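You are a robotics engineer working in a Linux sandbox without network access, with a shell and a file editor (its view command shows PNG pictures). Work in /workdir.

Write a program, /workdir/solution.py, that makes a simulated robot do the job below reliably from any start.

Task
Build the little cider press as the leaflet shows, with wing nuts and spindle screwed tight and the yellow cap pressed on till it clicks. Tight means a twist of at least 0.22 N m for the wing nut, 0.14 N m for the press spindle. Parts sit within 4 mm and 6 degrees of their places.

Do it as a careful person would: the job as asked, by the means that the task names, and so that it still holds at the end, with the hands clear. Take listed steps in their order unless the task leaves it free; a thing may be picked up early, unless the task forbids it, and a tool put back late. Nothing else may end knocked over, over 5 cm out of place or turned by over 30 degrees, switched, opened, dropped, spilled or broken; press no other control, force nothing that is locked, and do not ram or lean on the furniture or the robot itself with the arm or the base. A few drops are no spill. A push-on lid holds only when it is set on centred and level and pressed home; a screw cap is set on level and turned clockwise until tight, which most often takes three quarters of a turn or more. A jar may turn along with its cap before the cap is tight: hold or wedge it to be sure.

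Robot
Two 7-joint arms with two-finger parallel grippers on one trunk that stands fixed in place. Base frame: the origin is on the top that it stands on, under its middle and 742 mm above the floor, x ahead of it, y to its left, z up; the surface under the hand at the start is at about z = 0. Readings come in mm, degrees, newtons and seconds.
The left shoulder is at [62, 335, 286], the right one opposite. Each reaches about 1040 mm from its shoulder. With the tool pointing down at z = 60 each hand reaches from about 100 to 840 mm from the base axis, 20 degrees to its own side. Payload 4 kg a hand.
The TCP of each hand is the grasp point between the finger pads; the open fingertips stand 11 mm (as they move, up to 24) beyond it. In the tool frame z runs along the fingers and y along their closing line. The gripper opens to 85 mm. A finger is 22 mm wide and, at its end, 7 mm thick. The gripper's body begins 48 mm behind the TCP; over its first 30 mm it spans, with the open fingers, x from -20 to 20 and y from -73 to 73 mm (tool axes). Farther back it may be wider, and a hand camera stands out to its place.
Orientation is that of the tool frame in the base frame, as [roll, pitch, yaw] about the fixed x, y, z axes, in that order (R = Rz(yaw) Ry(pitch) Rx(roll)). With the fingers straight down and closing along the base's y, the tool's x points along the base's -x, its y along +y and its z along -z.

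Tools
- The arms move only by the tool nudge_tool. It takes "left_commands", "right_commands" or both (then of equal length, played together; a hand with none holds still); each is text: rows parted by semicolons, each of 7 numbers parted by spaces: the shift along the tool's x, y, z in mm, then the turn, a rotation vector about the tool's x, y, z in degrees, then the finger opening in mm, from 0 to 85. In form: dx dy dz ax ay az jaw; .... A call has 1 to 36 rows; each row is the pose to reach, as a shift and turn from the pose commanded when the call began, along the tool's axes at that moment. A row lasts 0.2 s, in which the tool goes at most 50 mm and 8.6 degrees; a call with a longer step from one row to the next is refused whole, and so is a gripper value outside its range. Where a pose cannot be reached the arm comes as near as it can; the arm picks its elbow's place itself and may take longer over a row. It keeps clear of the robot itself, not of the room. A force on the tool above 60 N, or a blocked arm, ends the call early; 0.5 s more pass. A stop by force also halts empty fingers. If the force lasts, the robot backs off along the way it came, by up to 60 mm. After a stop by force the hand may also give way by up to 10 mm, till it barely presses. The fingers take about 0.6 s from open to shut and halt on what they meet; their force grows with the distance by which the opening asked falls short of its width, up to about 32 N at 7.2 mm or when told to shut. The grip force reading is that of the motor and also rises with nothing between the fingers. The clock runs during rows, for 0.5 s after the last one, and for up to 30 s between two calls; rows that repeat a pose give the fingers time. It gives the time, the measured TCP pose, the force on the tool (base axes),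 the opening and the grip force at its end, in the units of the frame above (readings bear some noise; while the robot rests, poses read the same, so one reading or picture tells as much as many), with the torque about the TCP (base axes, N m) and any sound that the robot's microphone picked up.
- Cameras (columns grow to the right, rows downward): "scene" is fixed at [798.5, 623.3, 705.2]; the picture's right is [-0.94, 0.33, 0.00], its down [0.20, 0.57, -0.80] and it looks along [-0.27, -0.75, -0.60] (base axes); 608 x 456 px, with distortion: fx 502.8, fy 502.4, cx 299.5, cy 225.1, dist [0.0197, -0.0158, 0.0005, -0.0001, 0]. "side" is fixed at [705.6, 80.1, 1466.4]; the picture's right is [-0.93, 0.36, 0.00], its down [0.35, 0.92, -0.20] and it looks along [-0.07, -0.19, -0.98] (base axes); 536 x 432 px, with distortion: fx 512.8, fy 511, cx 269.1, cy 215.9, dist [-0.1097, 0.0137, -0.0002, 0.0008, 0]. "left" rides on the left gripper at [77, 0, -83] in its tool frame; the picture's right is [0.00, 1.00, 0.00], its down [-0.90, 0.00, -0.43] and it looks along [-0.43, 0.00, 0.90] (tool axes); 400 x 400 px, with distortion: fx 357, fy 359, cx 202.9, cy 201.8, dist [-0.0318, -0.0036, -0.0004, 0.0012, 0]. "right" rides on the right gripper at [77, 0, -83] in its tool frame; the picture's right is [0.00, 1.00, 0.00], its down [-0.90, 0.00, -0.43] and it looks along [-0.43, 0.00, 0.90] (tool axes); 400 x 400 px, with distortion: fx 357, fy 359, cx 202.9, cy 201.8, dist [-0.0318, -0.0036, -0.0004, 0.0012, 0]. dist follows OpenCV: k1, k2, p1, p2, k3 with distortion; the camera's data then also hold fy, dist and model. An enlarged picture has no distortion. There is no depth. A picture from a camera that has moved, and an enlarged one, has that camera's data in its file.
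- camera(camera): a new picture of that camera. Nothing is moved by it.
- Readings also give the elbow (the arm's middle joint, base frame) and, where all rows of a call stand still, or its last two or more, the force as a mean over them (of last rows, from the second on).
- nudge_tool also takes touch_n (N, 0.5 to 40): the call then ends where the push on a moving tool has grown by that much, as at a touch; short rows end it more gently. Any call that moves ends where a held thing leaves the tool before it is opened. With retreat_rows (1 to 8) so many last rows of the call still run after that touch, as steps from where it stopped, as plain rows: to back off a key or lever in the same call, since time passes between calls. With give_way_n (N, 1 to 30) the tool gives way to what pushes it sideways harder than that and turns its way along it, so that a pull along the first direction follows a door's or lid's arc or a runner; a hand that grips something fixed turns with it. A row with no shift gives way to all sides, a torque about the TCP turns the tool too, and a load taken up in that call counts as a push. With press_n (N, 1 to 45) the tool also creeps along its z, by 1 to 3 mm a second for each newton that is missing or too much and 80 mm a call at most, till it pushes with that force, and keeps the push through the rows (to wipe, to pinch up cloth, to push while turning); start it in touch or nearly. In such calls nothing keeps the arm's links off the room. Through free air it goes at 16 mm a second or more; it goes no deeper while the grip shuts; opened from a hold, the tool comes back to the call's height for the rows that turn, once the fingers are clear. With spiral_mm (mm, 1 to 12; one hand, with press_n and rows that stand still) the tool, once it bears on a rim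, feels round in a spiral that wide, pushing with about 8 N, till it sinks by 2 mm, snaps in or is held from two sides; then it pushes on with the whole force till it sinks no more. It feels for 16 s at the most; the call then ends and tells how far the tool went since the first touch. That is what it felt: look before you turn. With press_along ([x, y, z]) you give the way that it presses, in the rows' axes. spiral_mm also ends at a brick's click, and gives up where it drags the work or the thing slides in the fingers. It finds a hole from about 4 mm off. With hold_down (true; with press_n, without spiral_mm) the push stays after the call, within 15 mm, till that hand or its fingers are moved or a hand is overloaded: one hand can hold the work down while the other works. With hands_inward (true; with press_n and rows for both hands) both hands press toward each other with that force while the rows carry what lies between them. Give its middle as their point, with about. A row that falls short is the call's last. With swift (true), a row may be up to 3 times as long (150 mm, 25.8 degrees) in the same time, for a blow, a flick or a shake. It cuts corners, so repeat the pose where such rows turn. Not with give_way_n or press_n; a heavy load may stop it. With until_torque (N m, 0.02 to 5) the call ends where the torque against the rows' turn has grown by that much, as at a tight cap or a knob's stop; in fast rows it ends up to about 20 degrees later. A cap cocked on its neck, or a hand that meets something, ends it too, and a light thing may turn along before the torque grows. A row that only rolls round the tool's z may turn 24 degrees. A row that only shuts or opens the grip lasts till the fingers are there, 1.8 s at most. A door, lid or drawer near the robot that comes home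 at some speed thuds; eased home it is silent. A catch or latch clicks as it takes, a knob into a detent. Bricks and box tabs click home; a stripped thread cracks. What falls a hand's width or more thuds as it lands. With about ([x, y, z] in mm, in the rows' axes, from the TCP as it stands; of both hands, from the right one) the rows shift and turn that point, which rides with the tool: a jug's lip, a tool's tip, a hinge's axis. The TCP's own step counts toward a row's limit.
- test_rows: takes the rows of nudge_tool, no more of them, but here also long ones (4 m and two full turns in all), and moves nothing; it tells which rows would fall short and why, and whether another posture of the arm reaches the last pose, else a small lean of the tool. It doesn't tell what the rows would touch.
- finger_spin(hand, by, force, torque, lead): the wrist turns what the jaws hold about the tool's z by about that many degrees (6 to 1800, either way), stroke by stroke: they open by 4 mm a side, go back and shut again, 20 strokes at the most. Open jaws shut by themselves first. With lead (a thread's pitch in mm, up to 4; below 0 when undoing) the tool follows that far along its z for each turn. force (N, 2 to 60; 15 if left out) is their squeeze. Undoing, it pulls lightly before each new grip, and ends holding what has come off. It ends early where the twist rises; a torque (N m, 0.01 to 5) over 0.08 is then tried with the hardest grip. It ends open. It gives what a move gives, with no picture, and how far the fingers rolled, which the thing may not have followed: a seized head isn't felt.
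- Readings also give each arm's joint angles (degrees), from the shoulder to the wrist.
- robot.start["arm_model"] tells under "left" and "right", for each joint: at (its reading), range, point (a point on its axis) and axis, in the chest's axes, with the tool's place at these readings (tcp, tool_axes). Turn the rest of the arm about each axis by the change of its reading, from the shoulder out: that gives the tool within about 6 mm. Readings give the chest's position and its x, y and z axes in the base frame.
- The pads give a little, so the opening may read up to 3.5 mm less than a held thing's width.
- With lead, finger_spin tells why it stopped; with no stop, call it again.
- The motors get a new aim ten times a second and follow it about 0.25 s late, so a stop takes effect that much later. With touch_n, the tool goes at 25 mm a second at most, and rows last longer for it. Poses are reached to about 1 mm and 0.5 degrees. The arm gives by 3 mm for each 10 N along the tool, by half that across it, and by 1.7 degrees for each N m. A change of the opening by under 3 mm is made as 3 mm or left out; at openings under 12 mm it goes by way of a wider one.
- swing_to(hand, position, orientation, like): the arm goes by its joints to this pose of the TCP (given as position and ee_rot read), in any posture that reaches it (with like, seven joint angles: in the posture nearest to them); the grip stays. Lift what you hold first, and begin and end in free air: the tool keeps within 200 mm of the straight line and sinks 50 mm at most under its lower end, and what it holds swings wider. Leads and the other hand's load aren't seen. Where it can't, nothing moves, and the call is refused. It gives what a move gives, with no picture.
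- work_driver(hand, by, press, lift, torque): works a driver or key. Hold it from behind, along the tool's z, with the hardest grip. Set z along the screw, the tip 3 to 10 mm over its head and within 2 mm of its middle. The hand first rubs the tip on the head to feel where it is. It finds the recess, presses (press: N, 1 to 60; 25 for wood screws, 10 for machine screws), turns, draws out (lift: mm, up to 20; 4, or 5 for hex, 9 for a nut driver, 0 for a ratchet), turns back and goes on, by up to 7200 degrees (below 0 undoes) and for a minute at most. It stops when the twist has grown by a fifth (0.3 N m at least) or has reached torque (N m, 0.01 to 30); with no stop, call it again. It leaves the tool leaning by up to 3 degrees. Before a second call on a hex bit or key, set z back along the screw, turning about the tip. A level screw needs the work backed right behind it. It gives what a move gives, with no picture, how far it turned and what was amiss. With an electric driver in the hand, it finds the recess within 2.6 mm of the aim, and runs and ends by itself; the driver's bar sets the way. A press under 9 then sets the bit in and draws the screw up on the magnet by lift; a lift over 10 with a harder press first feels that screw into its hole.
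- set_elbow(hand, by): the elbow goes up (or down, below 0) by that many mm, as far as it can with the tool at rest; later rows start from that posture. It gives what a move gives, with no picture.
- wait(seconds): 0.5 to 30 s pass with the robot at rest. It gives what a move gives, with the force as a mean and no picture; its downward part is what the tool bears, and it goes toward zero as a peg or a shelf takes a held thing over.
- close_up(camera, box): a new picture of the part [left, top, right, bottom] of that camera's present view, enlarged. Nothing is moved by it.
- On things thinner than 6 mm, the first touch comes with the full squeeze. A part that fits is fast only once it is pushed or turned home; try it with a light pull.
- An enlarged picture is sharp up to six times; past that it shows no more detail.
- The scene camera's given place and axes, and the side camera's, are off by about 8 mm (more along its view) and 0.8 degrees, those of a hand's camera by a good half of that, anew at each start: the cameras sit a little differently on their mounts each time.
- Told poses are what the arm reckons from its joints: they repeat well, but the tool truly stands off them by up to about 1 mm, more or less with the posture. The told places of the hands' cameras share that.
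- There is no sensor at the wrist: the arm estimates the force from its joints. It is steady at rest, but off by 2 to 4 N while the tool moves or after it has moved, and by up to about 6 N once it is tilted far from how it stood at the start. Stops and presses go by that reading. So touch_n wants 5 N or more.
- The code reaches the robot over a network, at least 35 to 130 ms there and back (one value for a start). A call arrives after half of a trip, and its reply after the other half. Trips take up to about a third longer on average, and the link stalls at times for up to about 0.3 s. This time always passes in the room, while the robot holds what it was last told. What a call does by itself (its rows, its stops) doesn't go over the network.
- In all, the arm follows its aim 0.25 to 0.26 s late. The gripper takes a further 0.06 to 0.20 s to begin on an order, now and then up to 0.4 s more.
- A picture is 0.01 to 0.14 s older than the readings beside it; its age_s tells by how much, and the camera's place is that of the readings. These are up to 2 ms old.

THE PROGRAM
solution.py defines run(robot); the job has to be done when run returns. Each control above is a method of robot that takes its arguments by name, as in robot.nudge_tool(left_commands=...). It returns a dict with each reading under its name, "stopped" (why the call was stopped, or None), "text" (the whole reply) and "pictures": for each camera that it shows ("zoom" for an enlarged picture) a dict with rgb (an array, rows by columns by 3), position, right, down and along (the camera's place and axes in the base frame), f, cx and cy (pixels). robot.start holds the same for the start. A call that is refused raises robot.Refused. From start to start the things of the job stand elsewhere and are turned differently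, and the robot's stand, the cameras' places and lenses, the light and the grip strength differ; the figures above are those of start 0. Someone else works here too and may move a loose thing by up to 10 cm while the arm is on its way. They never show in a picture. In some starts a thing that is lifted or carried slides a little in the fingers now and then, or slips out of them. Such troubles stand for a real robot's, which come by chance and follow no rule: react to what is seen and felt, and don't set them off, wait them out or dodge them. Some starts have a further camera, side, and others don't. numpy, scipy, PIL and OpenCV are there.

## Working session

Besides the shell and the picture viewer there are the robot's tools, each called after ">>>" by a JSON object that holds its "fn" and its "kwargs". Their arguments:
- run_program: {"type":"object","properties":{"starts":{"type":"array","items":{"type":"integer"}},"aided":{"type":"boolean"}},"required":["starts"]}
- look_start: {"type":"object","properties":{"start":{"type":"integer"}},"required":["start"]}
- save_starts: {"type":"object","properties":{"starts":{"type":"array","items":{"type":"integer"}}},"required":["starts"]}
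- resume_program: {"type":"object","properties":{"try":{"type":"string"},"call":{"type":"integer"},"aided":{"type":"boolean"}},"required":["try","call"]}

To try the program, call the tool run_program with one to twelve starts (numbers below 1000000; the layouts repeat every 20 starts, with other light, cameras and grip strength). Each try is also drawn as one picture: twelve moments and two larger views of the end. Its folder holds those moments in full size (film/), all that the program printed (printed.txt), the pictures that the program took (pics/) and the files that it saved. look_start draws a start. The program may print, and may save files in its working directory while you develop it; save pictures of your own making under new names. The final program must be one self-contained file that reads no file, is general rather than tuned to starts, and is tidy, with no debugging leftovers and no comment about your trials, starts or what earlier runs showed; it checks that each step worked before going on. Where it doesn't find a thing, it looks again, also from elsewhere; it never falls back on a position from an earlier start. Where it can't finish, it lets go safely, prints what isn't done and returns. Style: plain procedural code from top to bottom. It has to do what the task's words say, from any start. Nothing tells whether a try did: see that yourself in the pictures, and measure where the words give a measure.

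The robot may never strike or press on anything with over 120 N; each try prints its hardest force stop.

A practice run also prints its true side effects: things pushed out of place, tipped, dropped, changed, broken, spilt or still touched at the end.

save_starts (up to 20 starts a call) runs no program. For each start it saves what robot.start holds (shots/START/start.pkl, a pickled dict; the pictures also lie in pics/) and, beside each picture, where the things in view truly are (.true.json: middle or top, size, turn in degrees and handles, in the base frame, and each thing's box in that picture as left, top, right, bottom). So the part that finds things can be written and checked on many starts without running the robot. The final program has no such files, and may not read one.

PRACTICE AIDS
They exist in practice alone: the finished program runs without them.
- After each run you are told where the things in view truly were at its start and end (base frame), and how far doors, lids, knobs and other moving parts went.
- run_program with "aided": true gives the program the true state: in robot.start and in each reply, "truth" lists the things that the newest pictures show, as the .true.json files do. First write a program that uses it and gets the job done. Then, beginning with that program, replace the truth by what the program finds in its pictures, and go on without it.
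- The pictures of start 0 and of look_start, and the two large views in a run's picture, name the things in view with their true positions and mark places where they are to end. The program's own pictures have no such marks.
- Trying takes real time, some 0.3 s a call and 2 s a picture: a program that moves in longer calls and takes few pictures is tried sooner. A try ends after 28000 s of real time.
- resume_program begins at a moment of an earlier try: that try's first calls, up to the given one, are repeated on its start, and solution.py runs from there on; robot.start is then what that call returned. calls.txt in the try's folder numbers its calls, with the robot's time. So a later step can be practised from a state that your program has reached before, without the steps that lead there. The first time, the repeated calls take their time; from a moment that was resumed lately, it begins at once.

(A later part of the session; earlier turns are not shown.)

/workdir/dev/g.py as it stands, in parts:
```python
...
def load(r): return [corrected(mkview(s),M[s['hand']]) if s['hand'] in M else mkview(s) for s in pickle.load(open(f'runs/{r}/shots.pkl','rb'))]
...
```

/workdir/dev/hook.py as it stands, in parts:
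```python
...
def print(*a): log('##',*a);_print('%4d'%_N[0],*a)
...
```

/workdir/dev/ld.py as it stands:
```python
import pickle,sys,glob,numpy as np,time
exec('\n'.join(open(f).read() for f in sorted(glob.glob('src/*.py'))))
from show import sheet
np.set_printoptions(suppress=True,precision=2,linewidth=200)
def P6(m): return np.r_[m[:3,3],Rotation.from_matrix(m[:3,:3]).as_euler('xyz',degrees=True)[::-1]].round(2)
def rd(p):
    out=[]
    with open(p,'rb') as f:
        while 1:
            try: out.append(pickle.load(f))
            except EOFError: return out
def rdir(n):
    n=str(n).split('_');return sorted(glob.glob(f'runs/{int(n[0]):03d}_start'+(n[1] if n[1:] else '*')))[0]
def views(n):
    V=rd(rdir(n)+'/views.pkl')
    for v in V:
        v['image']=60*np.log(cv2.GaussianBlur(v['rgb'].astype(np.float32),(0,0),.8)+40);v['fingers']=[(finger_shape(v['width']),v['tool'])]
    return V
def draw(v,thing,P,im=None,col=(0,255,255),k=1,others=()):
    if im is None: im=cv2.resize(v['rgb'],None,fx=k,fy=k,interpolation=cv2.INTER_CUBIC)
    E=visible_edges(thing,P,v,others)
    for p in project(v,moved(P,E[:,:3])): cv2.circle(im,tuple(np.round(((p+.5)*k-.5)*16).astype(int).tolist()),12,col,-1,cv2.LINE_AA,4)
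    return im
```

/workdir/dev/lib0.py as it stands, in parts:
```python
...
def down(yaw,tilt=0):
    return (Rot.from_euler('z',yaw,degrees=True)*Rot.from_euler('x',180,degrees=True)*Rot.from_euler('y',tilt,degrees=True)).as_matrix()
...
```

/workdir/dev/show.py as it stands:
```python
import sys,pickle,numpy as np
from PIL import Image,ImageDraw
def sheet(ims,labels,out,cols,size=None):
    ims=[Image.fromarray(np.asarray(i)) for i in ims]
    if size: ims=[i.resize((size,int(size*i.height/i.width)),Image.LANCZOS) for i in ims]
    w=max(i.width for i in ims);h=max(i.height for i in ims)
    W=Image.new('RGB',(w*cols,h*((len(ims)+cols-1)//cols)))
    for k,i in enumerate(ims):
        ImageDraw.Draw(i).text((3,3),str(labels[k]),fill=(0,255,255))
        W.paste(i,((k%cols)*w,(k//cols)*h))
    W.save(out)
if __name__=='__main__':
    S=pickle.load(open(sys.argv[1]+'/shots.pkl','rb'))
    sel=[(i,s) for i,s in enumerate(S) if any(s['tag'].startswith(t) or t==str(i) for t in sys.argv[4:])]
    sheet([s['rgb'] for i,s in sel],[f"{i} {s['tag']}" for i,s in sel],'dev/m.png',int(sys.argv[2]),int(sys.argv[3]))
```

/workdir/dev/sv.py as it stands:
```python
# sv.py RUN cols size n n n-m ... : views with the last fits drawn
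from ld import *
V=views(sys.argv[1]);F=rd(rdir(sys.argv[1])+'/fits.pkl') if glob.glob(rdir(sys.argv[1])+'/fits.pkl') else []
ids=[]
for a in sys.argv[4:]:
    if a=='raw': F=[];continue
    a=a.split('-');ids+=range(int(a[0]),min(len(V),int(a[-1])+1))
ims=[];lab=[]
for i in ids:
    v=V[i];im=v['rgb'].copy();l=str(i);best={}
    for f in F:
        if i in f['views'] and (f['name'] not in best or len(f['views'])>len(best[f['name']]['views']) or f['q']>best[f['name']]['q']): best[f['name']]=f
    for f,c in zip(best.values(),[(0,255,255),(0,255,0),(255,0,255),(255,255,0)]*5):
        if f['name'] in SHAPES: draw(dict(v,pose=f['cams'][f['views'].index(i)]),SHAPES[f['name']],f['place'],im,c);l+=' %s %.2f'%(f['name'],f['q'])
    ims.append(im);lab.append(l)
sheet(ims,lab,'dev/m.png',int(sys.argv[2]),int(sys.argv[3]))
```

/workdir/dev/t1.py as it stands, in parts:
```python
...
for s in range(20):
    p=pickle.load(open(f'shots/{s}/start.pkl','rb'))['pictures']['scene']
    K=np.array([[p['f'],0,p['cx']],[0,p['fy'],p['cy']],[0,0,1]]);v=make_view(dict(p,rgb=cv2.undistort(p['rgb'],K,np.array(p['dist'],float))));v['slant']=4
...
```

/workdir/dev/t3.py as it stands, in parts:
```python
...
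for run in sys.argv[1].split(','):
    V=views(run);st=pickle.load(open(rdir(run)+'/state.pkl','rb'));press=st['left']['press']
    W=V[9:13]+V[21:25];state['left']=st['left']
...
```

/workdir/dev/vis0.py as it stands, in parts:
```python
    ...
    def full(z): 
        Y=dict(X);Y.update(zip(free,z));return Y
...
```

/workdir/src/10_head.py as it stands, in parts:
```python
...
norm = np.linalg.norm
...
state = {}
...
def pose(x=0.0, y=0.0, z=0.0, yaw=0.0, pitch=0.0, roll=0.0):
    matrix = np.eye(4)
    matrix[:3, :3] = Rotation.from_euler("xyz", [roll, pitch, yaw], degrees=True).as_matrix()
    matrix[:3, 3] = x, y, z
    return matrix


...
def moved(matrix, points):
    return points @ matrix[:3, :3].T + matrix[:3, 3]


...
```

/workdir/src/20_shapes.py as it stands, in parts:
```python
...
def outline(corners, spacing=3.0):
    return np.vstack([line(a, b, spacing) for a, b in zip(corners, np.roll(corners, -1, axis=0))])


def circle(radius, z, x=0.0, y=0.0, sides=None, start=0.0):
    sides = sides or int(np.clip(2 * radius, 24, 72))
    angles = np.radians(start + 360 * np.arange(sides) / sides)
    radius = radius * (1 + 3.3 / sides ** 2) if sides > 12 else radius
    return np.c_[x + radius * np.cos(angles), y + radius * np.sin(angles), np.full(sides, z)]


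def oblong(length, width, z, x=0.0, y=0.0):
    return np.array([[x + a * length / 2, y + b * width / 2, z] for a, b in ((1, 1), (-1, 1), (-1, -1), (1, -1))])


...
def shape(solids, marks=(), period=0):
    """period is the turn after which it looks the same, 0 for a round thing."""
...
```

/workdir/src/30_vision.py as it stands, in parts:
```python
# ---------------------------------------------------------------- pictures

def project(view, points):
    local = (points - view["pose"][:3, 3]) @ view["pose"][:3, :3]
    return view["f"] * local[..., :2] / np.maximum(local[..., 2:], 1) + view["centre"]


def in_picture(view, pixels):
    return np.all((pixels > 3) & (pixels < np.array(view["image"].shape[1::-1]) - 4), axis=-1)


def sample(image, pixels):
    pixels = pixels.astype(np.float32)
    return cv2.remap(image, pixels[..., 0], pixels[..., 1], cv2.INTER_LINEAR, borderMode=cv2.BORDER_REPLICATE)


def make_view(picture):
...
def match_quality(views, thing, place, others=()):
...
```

```bash
cd /workdir; sed -n '/===== cap/,$p' runs/020_start2/log.txt | cut -c1-200 | head -14; sed -n '/^ 2[0-9][0-9]/p;/^ 3[01][0-9]/p' runs/020_start4/log.txt | grep -v -E 'measure_hold|insert|locate|=====' | cut -c1-250
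```

```text
 793 1374.3 ===== cap real 2870
 793 1374.3 spot cap [([465, 296], 0), ([555, 260], 180)] q [0.79, 0.53, 0.42, 0.38, 0.32, 0.32, 0.3, 0.22]
 793 1374.3 plan cap left [465.32 295.86  39.14   0.     0.   180.  ]
 798 1386.7 inspect left cap [464.22 295.25  12.     0.     0.     0.  ] d [-1.1  -0.61  0.    0.    0.    0.  ] v[104] q0.73 0.73 0.21
 803 1395.4   send follow left 21 {} [ 428.8   57.1  287.4  -73.3    0.3 -179.9] e [-127.51   33.15    0.87    0.05   -0.2   -40.18] F [ 2.6 -0.2 -0.1] T [0.   0.4  0.23] w 0.0 stopped in row 16 (left
 803 1395.4 ## Trying again: the left hand was stopped: stopped in row 16 (left hand): the held thing left the tool; the commanded pose is now the measured one.
 831 1430.9 spot cap [([224, 75], 180), ([370, 74], 0), ([243, 153], 180)] q [0.45, 0.43, 0.31, 0.27, 0.26, 0.22, 0.21, 0.19]
 831 1430.9 plan cap right [223.64  74.72  39.14  -0.     0.   180.  ]
 834 1438.5 inspect right cap None d None v[113] q0.20 0.23 0.17
 840 1447.6 spot cap [([369, 73], 0), ([236, 153], 180)] q [0.6, 0.41, 0.26, 0.23, 0.23, 0.11]
 840 1447.6 ## Trying again: the cap is not where it was seen.
 840 1447.6 plan cap right [366.74  77.08  41.43 120.    16.   180.  ]
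 843 1454.1 inspect right cap None d None v[116] q0.20 0.19 0.20
 850 1466.2 spot cap [([369, 73], 0)] q [0.74, 0.45, 0.36, 0.35, 0.32, 0.3]
 201  323.9 inspect right stave [ 410.16 -193.51   12.    135.33    0.      0.  ] d [-0.61 -0.26  0.    0.    0.   -0.83] v[43] q0.64 0.64 0.24
 240  378.5 spot stave [([312, -292], 137), ([94, -382], 136)] q [0.38, 0.32, 0.32, 0.27, 0.27, 0.23, 0.22, 0.21, 0.21, 0.21, 0.21, 0.19, 0.19, 0.18]
 240  378.5 plan stave right [ 311.63 -291.61  128.62   46.89    0.    180.  ]
 245  390.4 inspect right stave [ 312.12 -291.2    12.    135.12    0.      0.  ] d [-0.08 -0.64  0.    0.    0.   -1.78] v[54] q0.70 0.71 0.25
 258  407.3 ## Trying again: the stave is out of reach.
 284  447.1 spot stave [([769, -27], 123), ([88, -385], 127), ([298, -208], 142), ([37, -278], 32)] q [0.37, 0.3, 0.29, 0.28, 0.25, 0.21, 0.21, 0.2, 0.2, 0.19, 0.18, 0.18, 0.18, 0.17]
 284  447.1 ## Trying again: the stave is out of reach.
 284  447.1 ## Trying again: the stave is out of reach.
 284  447.1 plan stave left [ 297.72 -208.3   128.62 -127.73    0.    180.  ]
 288  458.2 inspect left stave [ 297.99 -209.99   12.    135.47    0.      0.  ] d [-1.24  1.17  0.    0.    0.   -6.8 ] v[65] q0.57 0.83 0.42
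 298  473.0   send <genexpr> left 2 {'touch_n': 7} [482.   46.6 174.6 -26.8  -0.3 179.9] e [-0.18  0.14 -5.95  0.05  0.08  0.03] F [-0.9  0.4  0.9] T [ 0.03 -0.13 -0.01] w 30.0 stopped in row 2 (left hand): touch; the commanded pose now lies on the r
 307  481.0 plan stave left [  36.64 -278.06  128.62  -58.38    0.    180.  ]
 308  485.0   send follow left 19 {} [ 123.5 -216.7  193.9  -52.3   -0.2  179.9] e [  -6.72 -106.14   -8.28   -0.09    0.21   -6.08] F [-0.3  0.   1.3] T [ 0.08  0.   -0.06] w 46.0   [73.9, 39.0, -17.2, 73.5, 11.5, 68.9, -39.4]
 308  485.0 ## Trying again: the left hand did not get to [  37. -278.  186.].
```

```bash
cd /workdir; python3 dev/sv.py 20_2 4 380 raw 113-116; cp dev/m.png dev/m1.png; python3 dev/sv.py 20_6 4 380 raw 32-39; python3 - <<'E'
import cv2,numpy as np,pickle
cv2.imwrite('dev/m.png',np.vstack([cv2.imread('dev/m1.png'),cv2.imread('dev/m.png')]))
s=pickle.load(open('shots/0/start.pkl','rb'))
for h in ('left','right'):
    m=s['arm_model'][h]
    print(h,m if 0 else {k:(v if k!='joints' else None) for k,v in m.items()} if isinstance(m,dict) else m)
    if 'joints' in m:
        for j in m['joints']: print(j)
E
```

```text
left {'at': [26.37, 40.27, -16.45, 53.12, 10.54, 87.81, 140.53], 'range': [[-175.0, 175.0], [-126.0, 126.0], [-175.0, 175.0], [2.0, 145.0], [-175.0, 175.0], [-117.0, 117.0], [-175.0, 175.0]], 'point': [[60.0, 330.0, -128.3], [62.4, 334.8, 0.0], [187.1, 280.1, 160.6], [305.0, 214.8, 322.2], [461.8, 77.6, 315.5], [543.4, 10.1, 311.5], [543.3, 9.9, 144.0]], 'axis': [[0.0, 0.0, -1.0], [0.4442, 0.8959, 0.0], [0.5792, -0.2871, 0.763], [0.6196, 0.7633, -0.1831], [0.7714, -0.6353, -0.038], [0.6357, 0.7719, -0.0003], [0.0001, -0.0004, -1.0]], 'slides': [False, False, False, False, False, False, False], 'tcp': [543.3, 9.9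, 2.0], 'tool_axes': [[-1.0, 0.0001, -0.0001], [0.0001, 1.0, -0.0004], [0.0001, -0.0004, -1.0]]}
right {'at': [39.84, 28.23, 65.2, 92.2, -26.26, 76.51, -150.92], 'range': [[-175.0, 175.0], [-126.0, 126.0], [-175.0, 175.0], [2.0, 145.0], [-175.0, 175.0], [-117.0, 117.0], [-175.0, 175.0]], 'point': [[60.0, -330.0, -128.3], [63.4, -334.1, 0.0], [143.9, -275.3, 185.4], [222.6, -206.2, 368.0], [402.1, -299.2, 316.9], [492.3, -349.0, 292.3], [492.6, -348.8, 124.9]], 'axis': [[0.0, 0.0, 1.0], [-0.6406, 0.7679, 0.0], [-0.3632, -0.303, -0.881], [0.3455, 0.8344, -0.4294], [-0.8507, 0.4716, 0.2321], [0.4851, 0.8745, 0.001], [-0.0015, -0.0003, 1.0]], 'slides': [False, False, False, False, False, False, False], 'tcp': [492.8, -348.8, -17.2], 'tool_axes': [[-1.0, -0.0011, -0.0015], [-0.0011, 1.0, 0.0003], [0.0015, 0.0003, -1.0]]}
```

View /workdir/dev/m.png

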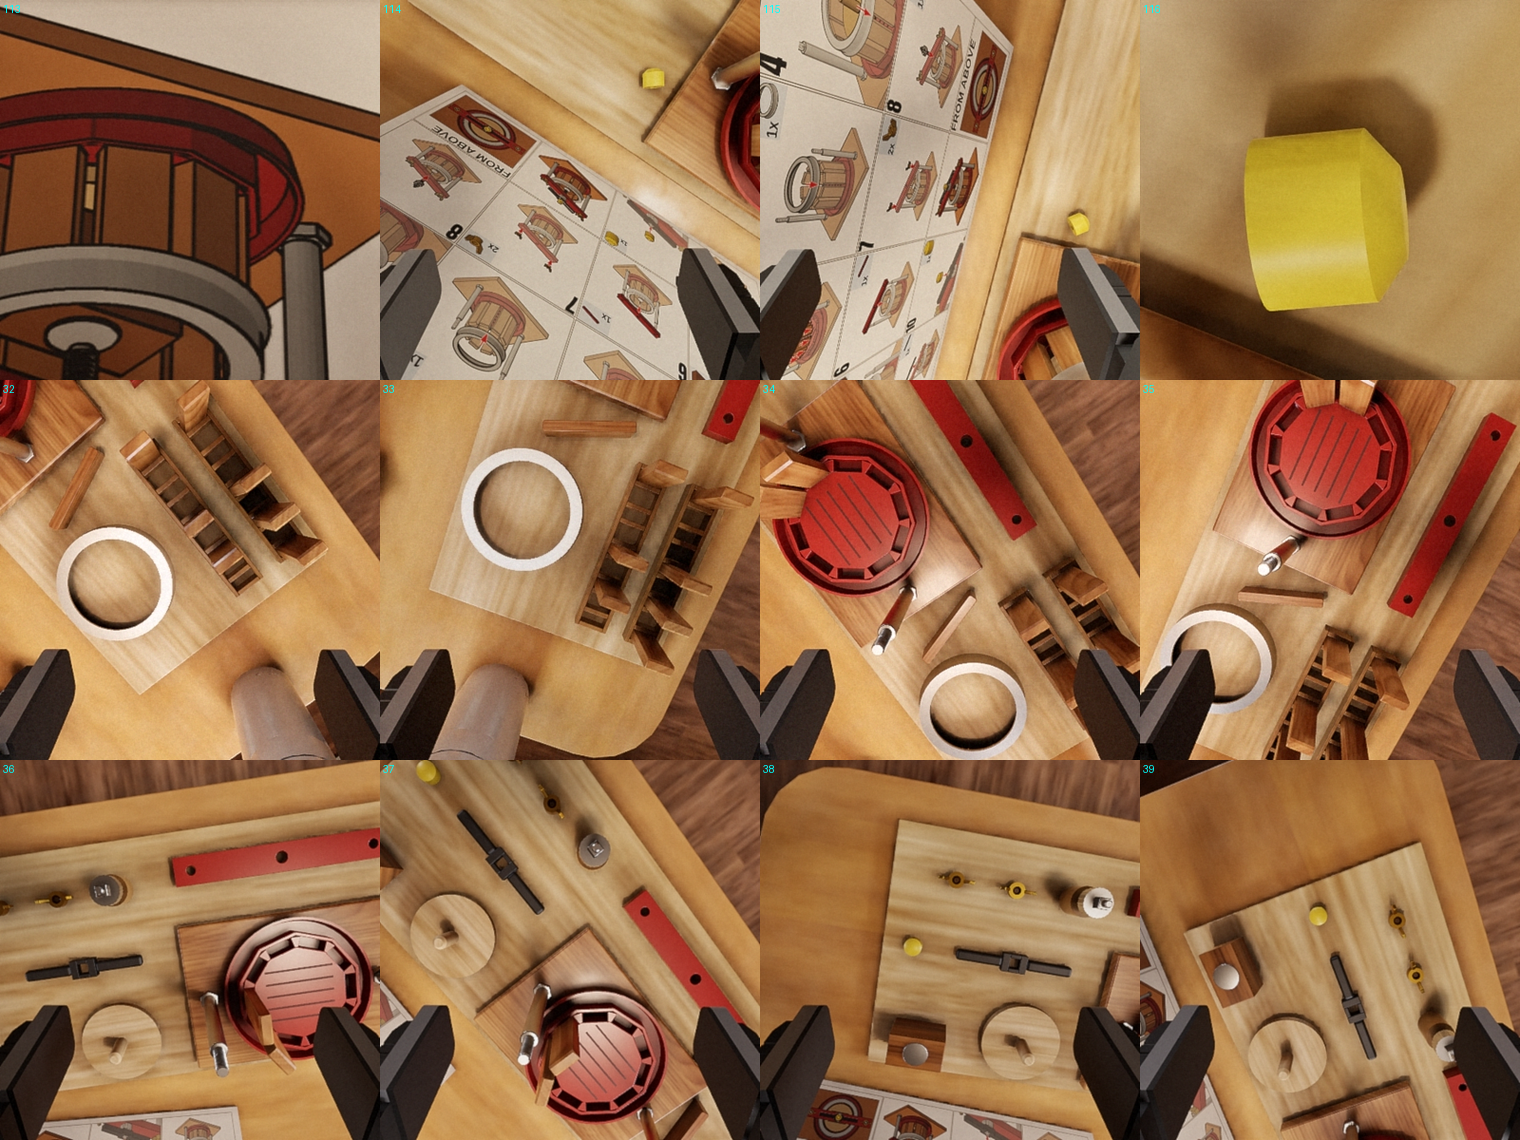

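```bash
cd /workdir
cat > dev/mos.py <<'E'
from ld import *
out=[]
for run,z in [a.split(':') for a in sys.argv[1:]]:
    z=float(z);V=views(run);st=pickle.load(open(rdir(run)+'/state.pkl','rb'));press=st['left']['press']
    if press[:2,1]@press[:2,3]<0: press=press@pose(yaw=180)
    W=[v for v in V if v['by']=='survey'][:8]
    xs=np.arange(-560,560,.75);ys=np.arange(300,-330,-.75)
    g=moved(press,np.dstack(np.broadcast_arrays(xs[None],ys[:,None],z)))
    best=np.full(g.shape[:2],1e9);im=np.zeros(g.shape,np.uint8)
    for v in W:
        p=project(v,g);ok=in_picture(v,p)&~((p[...,1]>v['rgb'].shape[0]*.63)&(np.abs(p[...,0]-v['centre'][0])>v['rgb'].shape[0]*.22));d=norm(g[...,:2]-v['pose'][:2,3],axis=2)
        m=ok&(d<best);im[m]=sample(v['rgb'],p)[m];best[m]=d[m]
    for x in range(-550,560,50):
        c=int((x+560)/.75);im[::6,c]=(0,255,255);cv2.putText(im,str(x),(c,12),0,.4,(255,255,255))
    for y in range(-300,300,50):
        r=int((300-y)/.75);im[r,::6]=(0,255,255);cv2.putText(im,str(y),(0,r),0,.4,(255,255,255))
    out.append(im)
cv2.imwrite('dev/m.png',np.vstack(out)[...,::-1])
E
python3 dev/mos.py 20_7:12 20_3:12
```

```text
(no output)
```

View /workdir/dev/m.png

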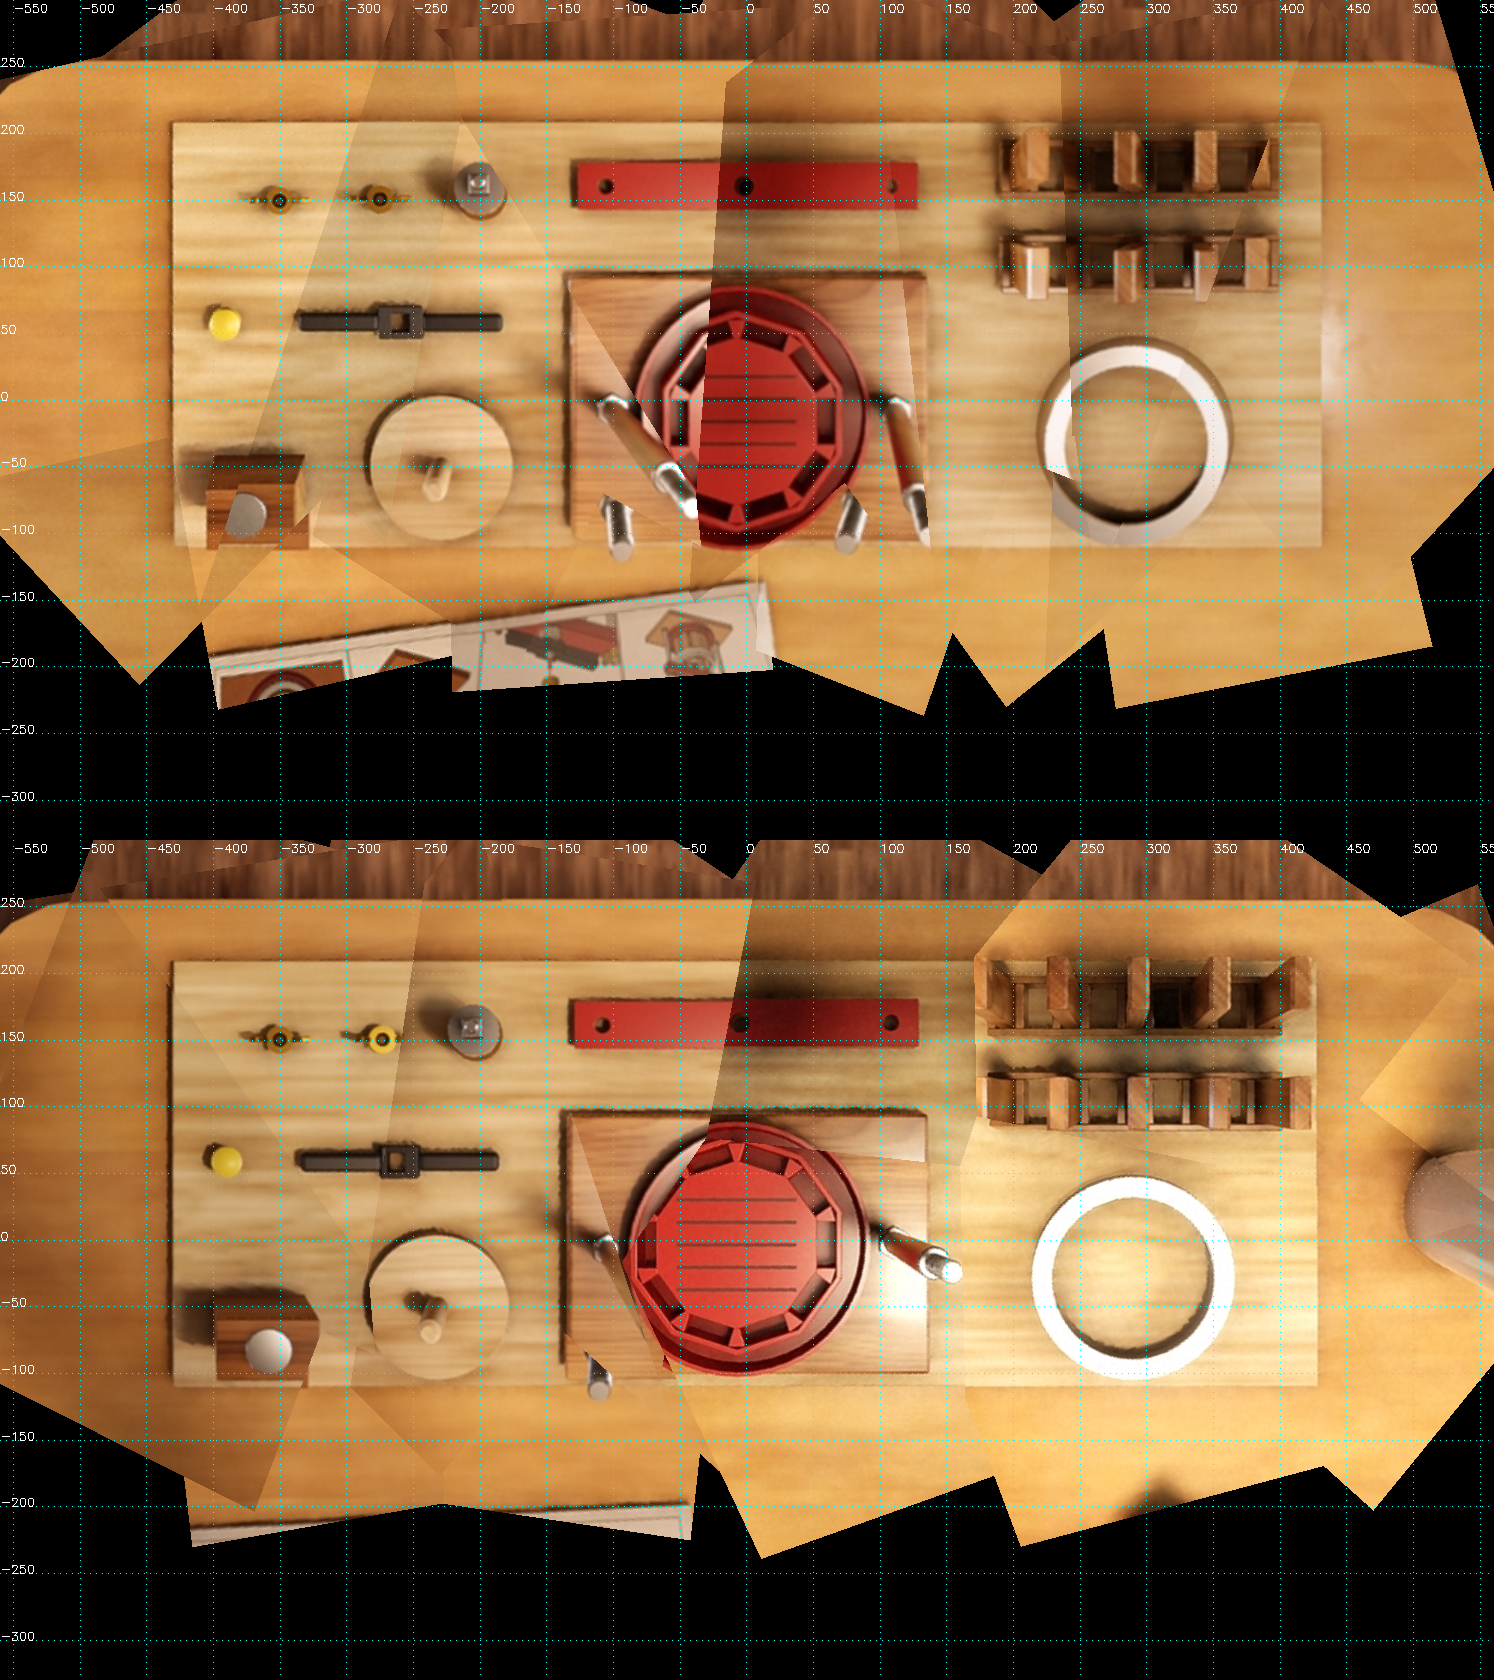

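```bash
cd /workdir; ls shots/0/pics; cat > dev/leaf.py <<'E'
from ld import *
import json,os
ims=[];lab=[]
for s in range(20):
    st=pickle.load(open(f'shots/{s}/start.pkl','rb'))
    name='side' if 'side' in st['pictures'] else 'scene'
    p=st['pictures'][name]
    K=np.array([[p['f'],0,p['cx']],[0,p.get('fy',p['f']),p['cy']],[0,0,1]])
    v=make_view(dict(p,rgb=cv2.undistort(p['rgb'],K,np.array(p.get('dist',[0]*5),float))))
    press=pose(455,-145,0,-90) if s in(0,1,7,9,10,12,15,18,19) else pose(405,-95,0,-90) if s in(2,14) else pose(431,71,0,-135)@pose(yaw=0)
    if press[:2,1]@press[:2,3]<0 and s in (0,1,7,9,10,12,15,18,19,2,14): press=press@pose(yaw=180)
    xs=np.arange(-600,600,3.2);ys=np.arange(300,-520,-3.2)
    g=moved(press,np.dstack(np.broadcast_arrays(xs[None],ys[:,None],0.)))
    im=sample(v['rgb'],project(v,g)).copy();im[int(430/3.2),::3]=(0,255,255);im[::3,int(600/3.2)]=(0,255,255)
    ims.append(cv2.copyMakeBorder(im,0,0,0,0,0));cv2.putText(ims[-1],f'{s} {name}',(3,14),0,.5,(255,255,255))
cv2.imwrite('dev/m.png',np.vstack([np.hstack(ims[i:i+4]) for i in range(0,20,4)])[...,::-1])
V=views('20_7');st=pickle.load(open(rdir('20_7')+'/state.pkl','rb'));press=st['left']['press']
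if press[:2,1]@press[:2,3]<0: press=press@pose(yaw=180)
W=[v for v in V if v['by']=='survey'][:8]
def best(fn,grid):
    import itertools
    r=sorted([(match_quality(W,shape([],fn(*g)),press),g) for g in itertools.product(*grid)])[::-1];print(r[:4])
best(lambda a,b,z:[outline(oblong(a,b,z),8)],[np.arange(260,276,2),np.arange(184,200,2),np.arange(24,36,2)])
best(lambda a,b,z:[outline(oblong(a,b,z,293,y),4) for y in(104,172)],[np.arange(202,214,2),np.arange(36,46,2),np.arange(18,44,2)])
best(lambda r,z:[outline(circle(r,z),6)],[np.arange(84,92,1),np.arange(40,58,2)])
E
python3 dev/leaf.py
```

```text
000_left.json
000_left.png
000_left.true.json
000_right.json
000_right.png
000_right.true.json
000_scene.json
000_scene.png
000_scene.true.json
000_side.json
000_side.png
000_side.true.json
[(np.float64(0.8274507291388407), (np.int64(268), np.int64(196), np.int64(26))), (np.float64(0.8018356423507006), (np.int64(270), np.int64(196), np.int64(26))), (np.float64(0.7959918817110498), (np.int64(268), np.int64(198), np.int64(26))), (np.float64(0.79545707374234), (np.int64(270), np.int64(196), np.int64(28)))]
[(np.float64(0.46700767946943994), (np.int64(202), np.int64(44), np.int64(26))), (np.float64(0.46319644620670536), (np.int64(204), np.int64(44), np.int64(28))), (np.float64(0.462509244861537), (np.int64(202), np.int64(44), np.int64(28))), (np.float64(0.4624442208674023), (np.int64(204), np.int64(44), np.int64(26)))]
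[(np.float64(0.9204870996693253), (np.int64(87), np.int64(52))), (np.float64(0.9144785138912005), (np.int64(88), np.int64(50))), (np.float64(0.9086981062725566), (np.int64(89), np.int64(50))), (np.float64(0.9074795167774611), (np.int64(89), np.int64(48)))]
```

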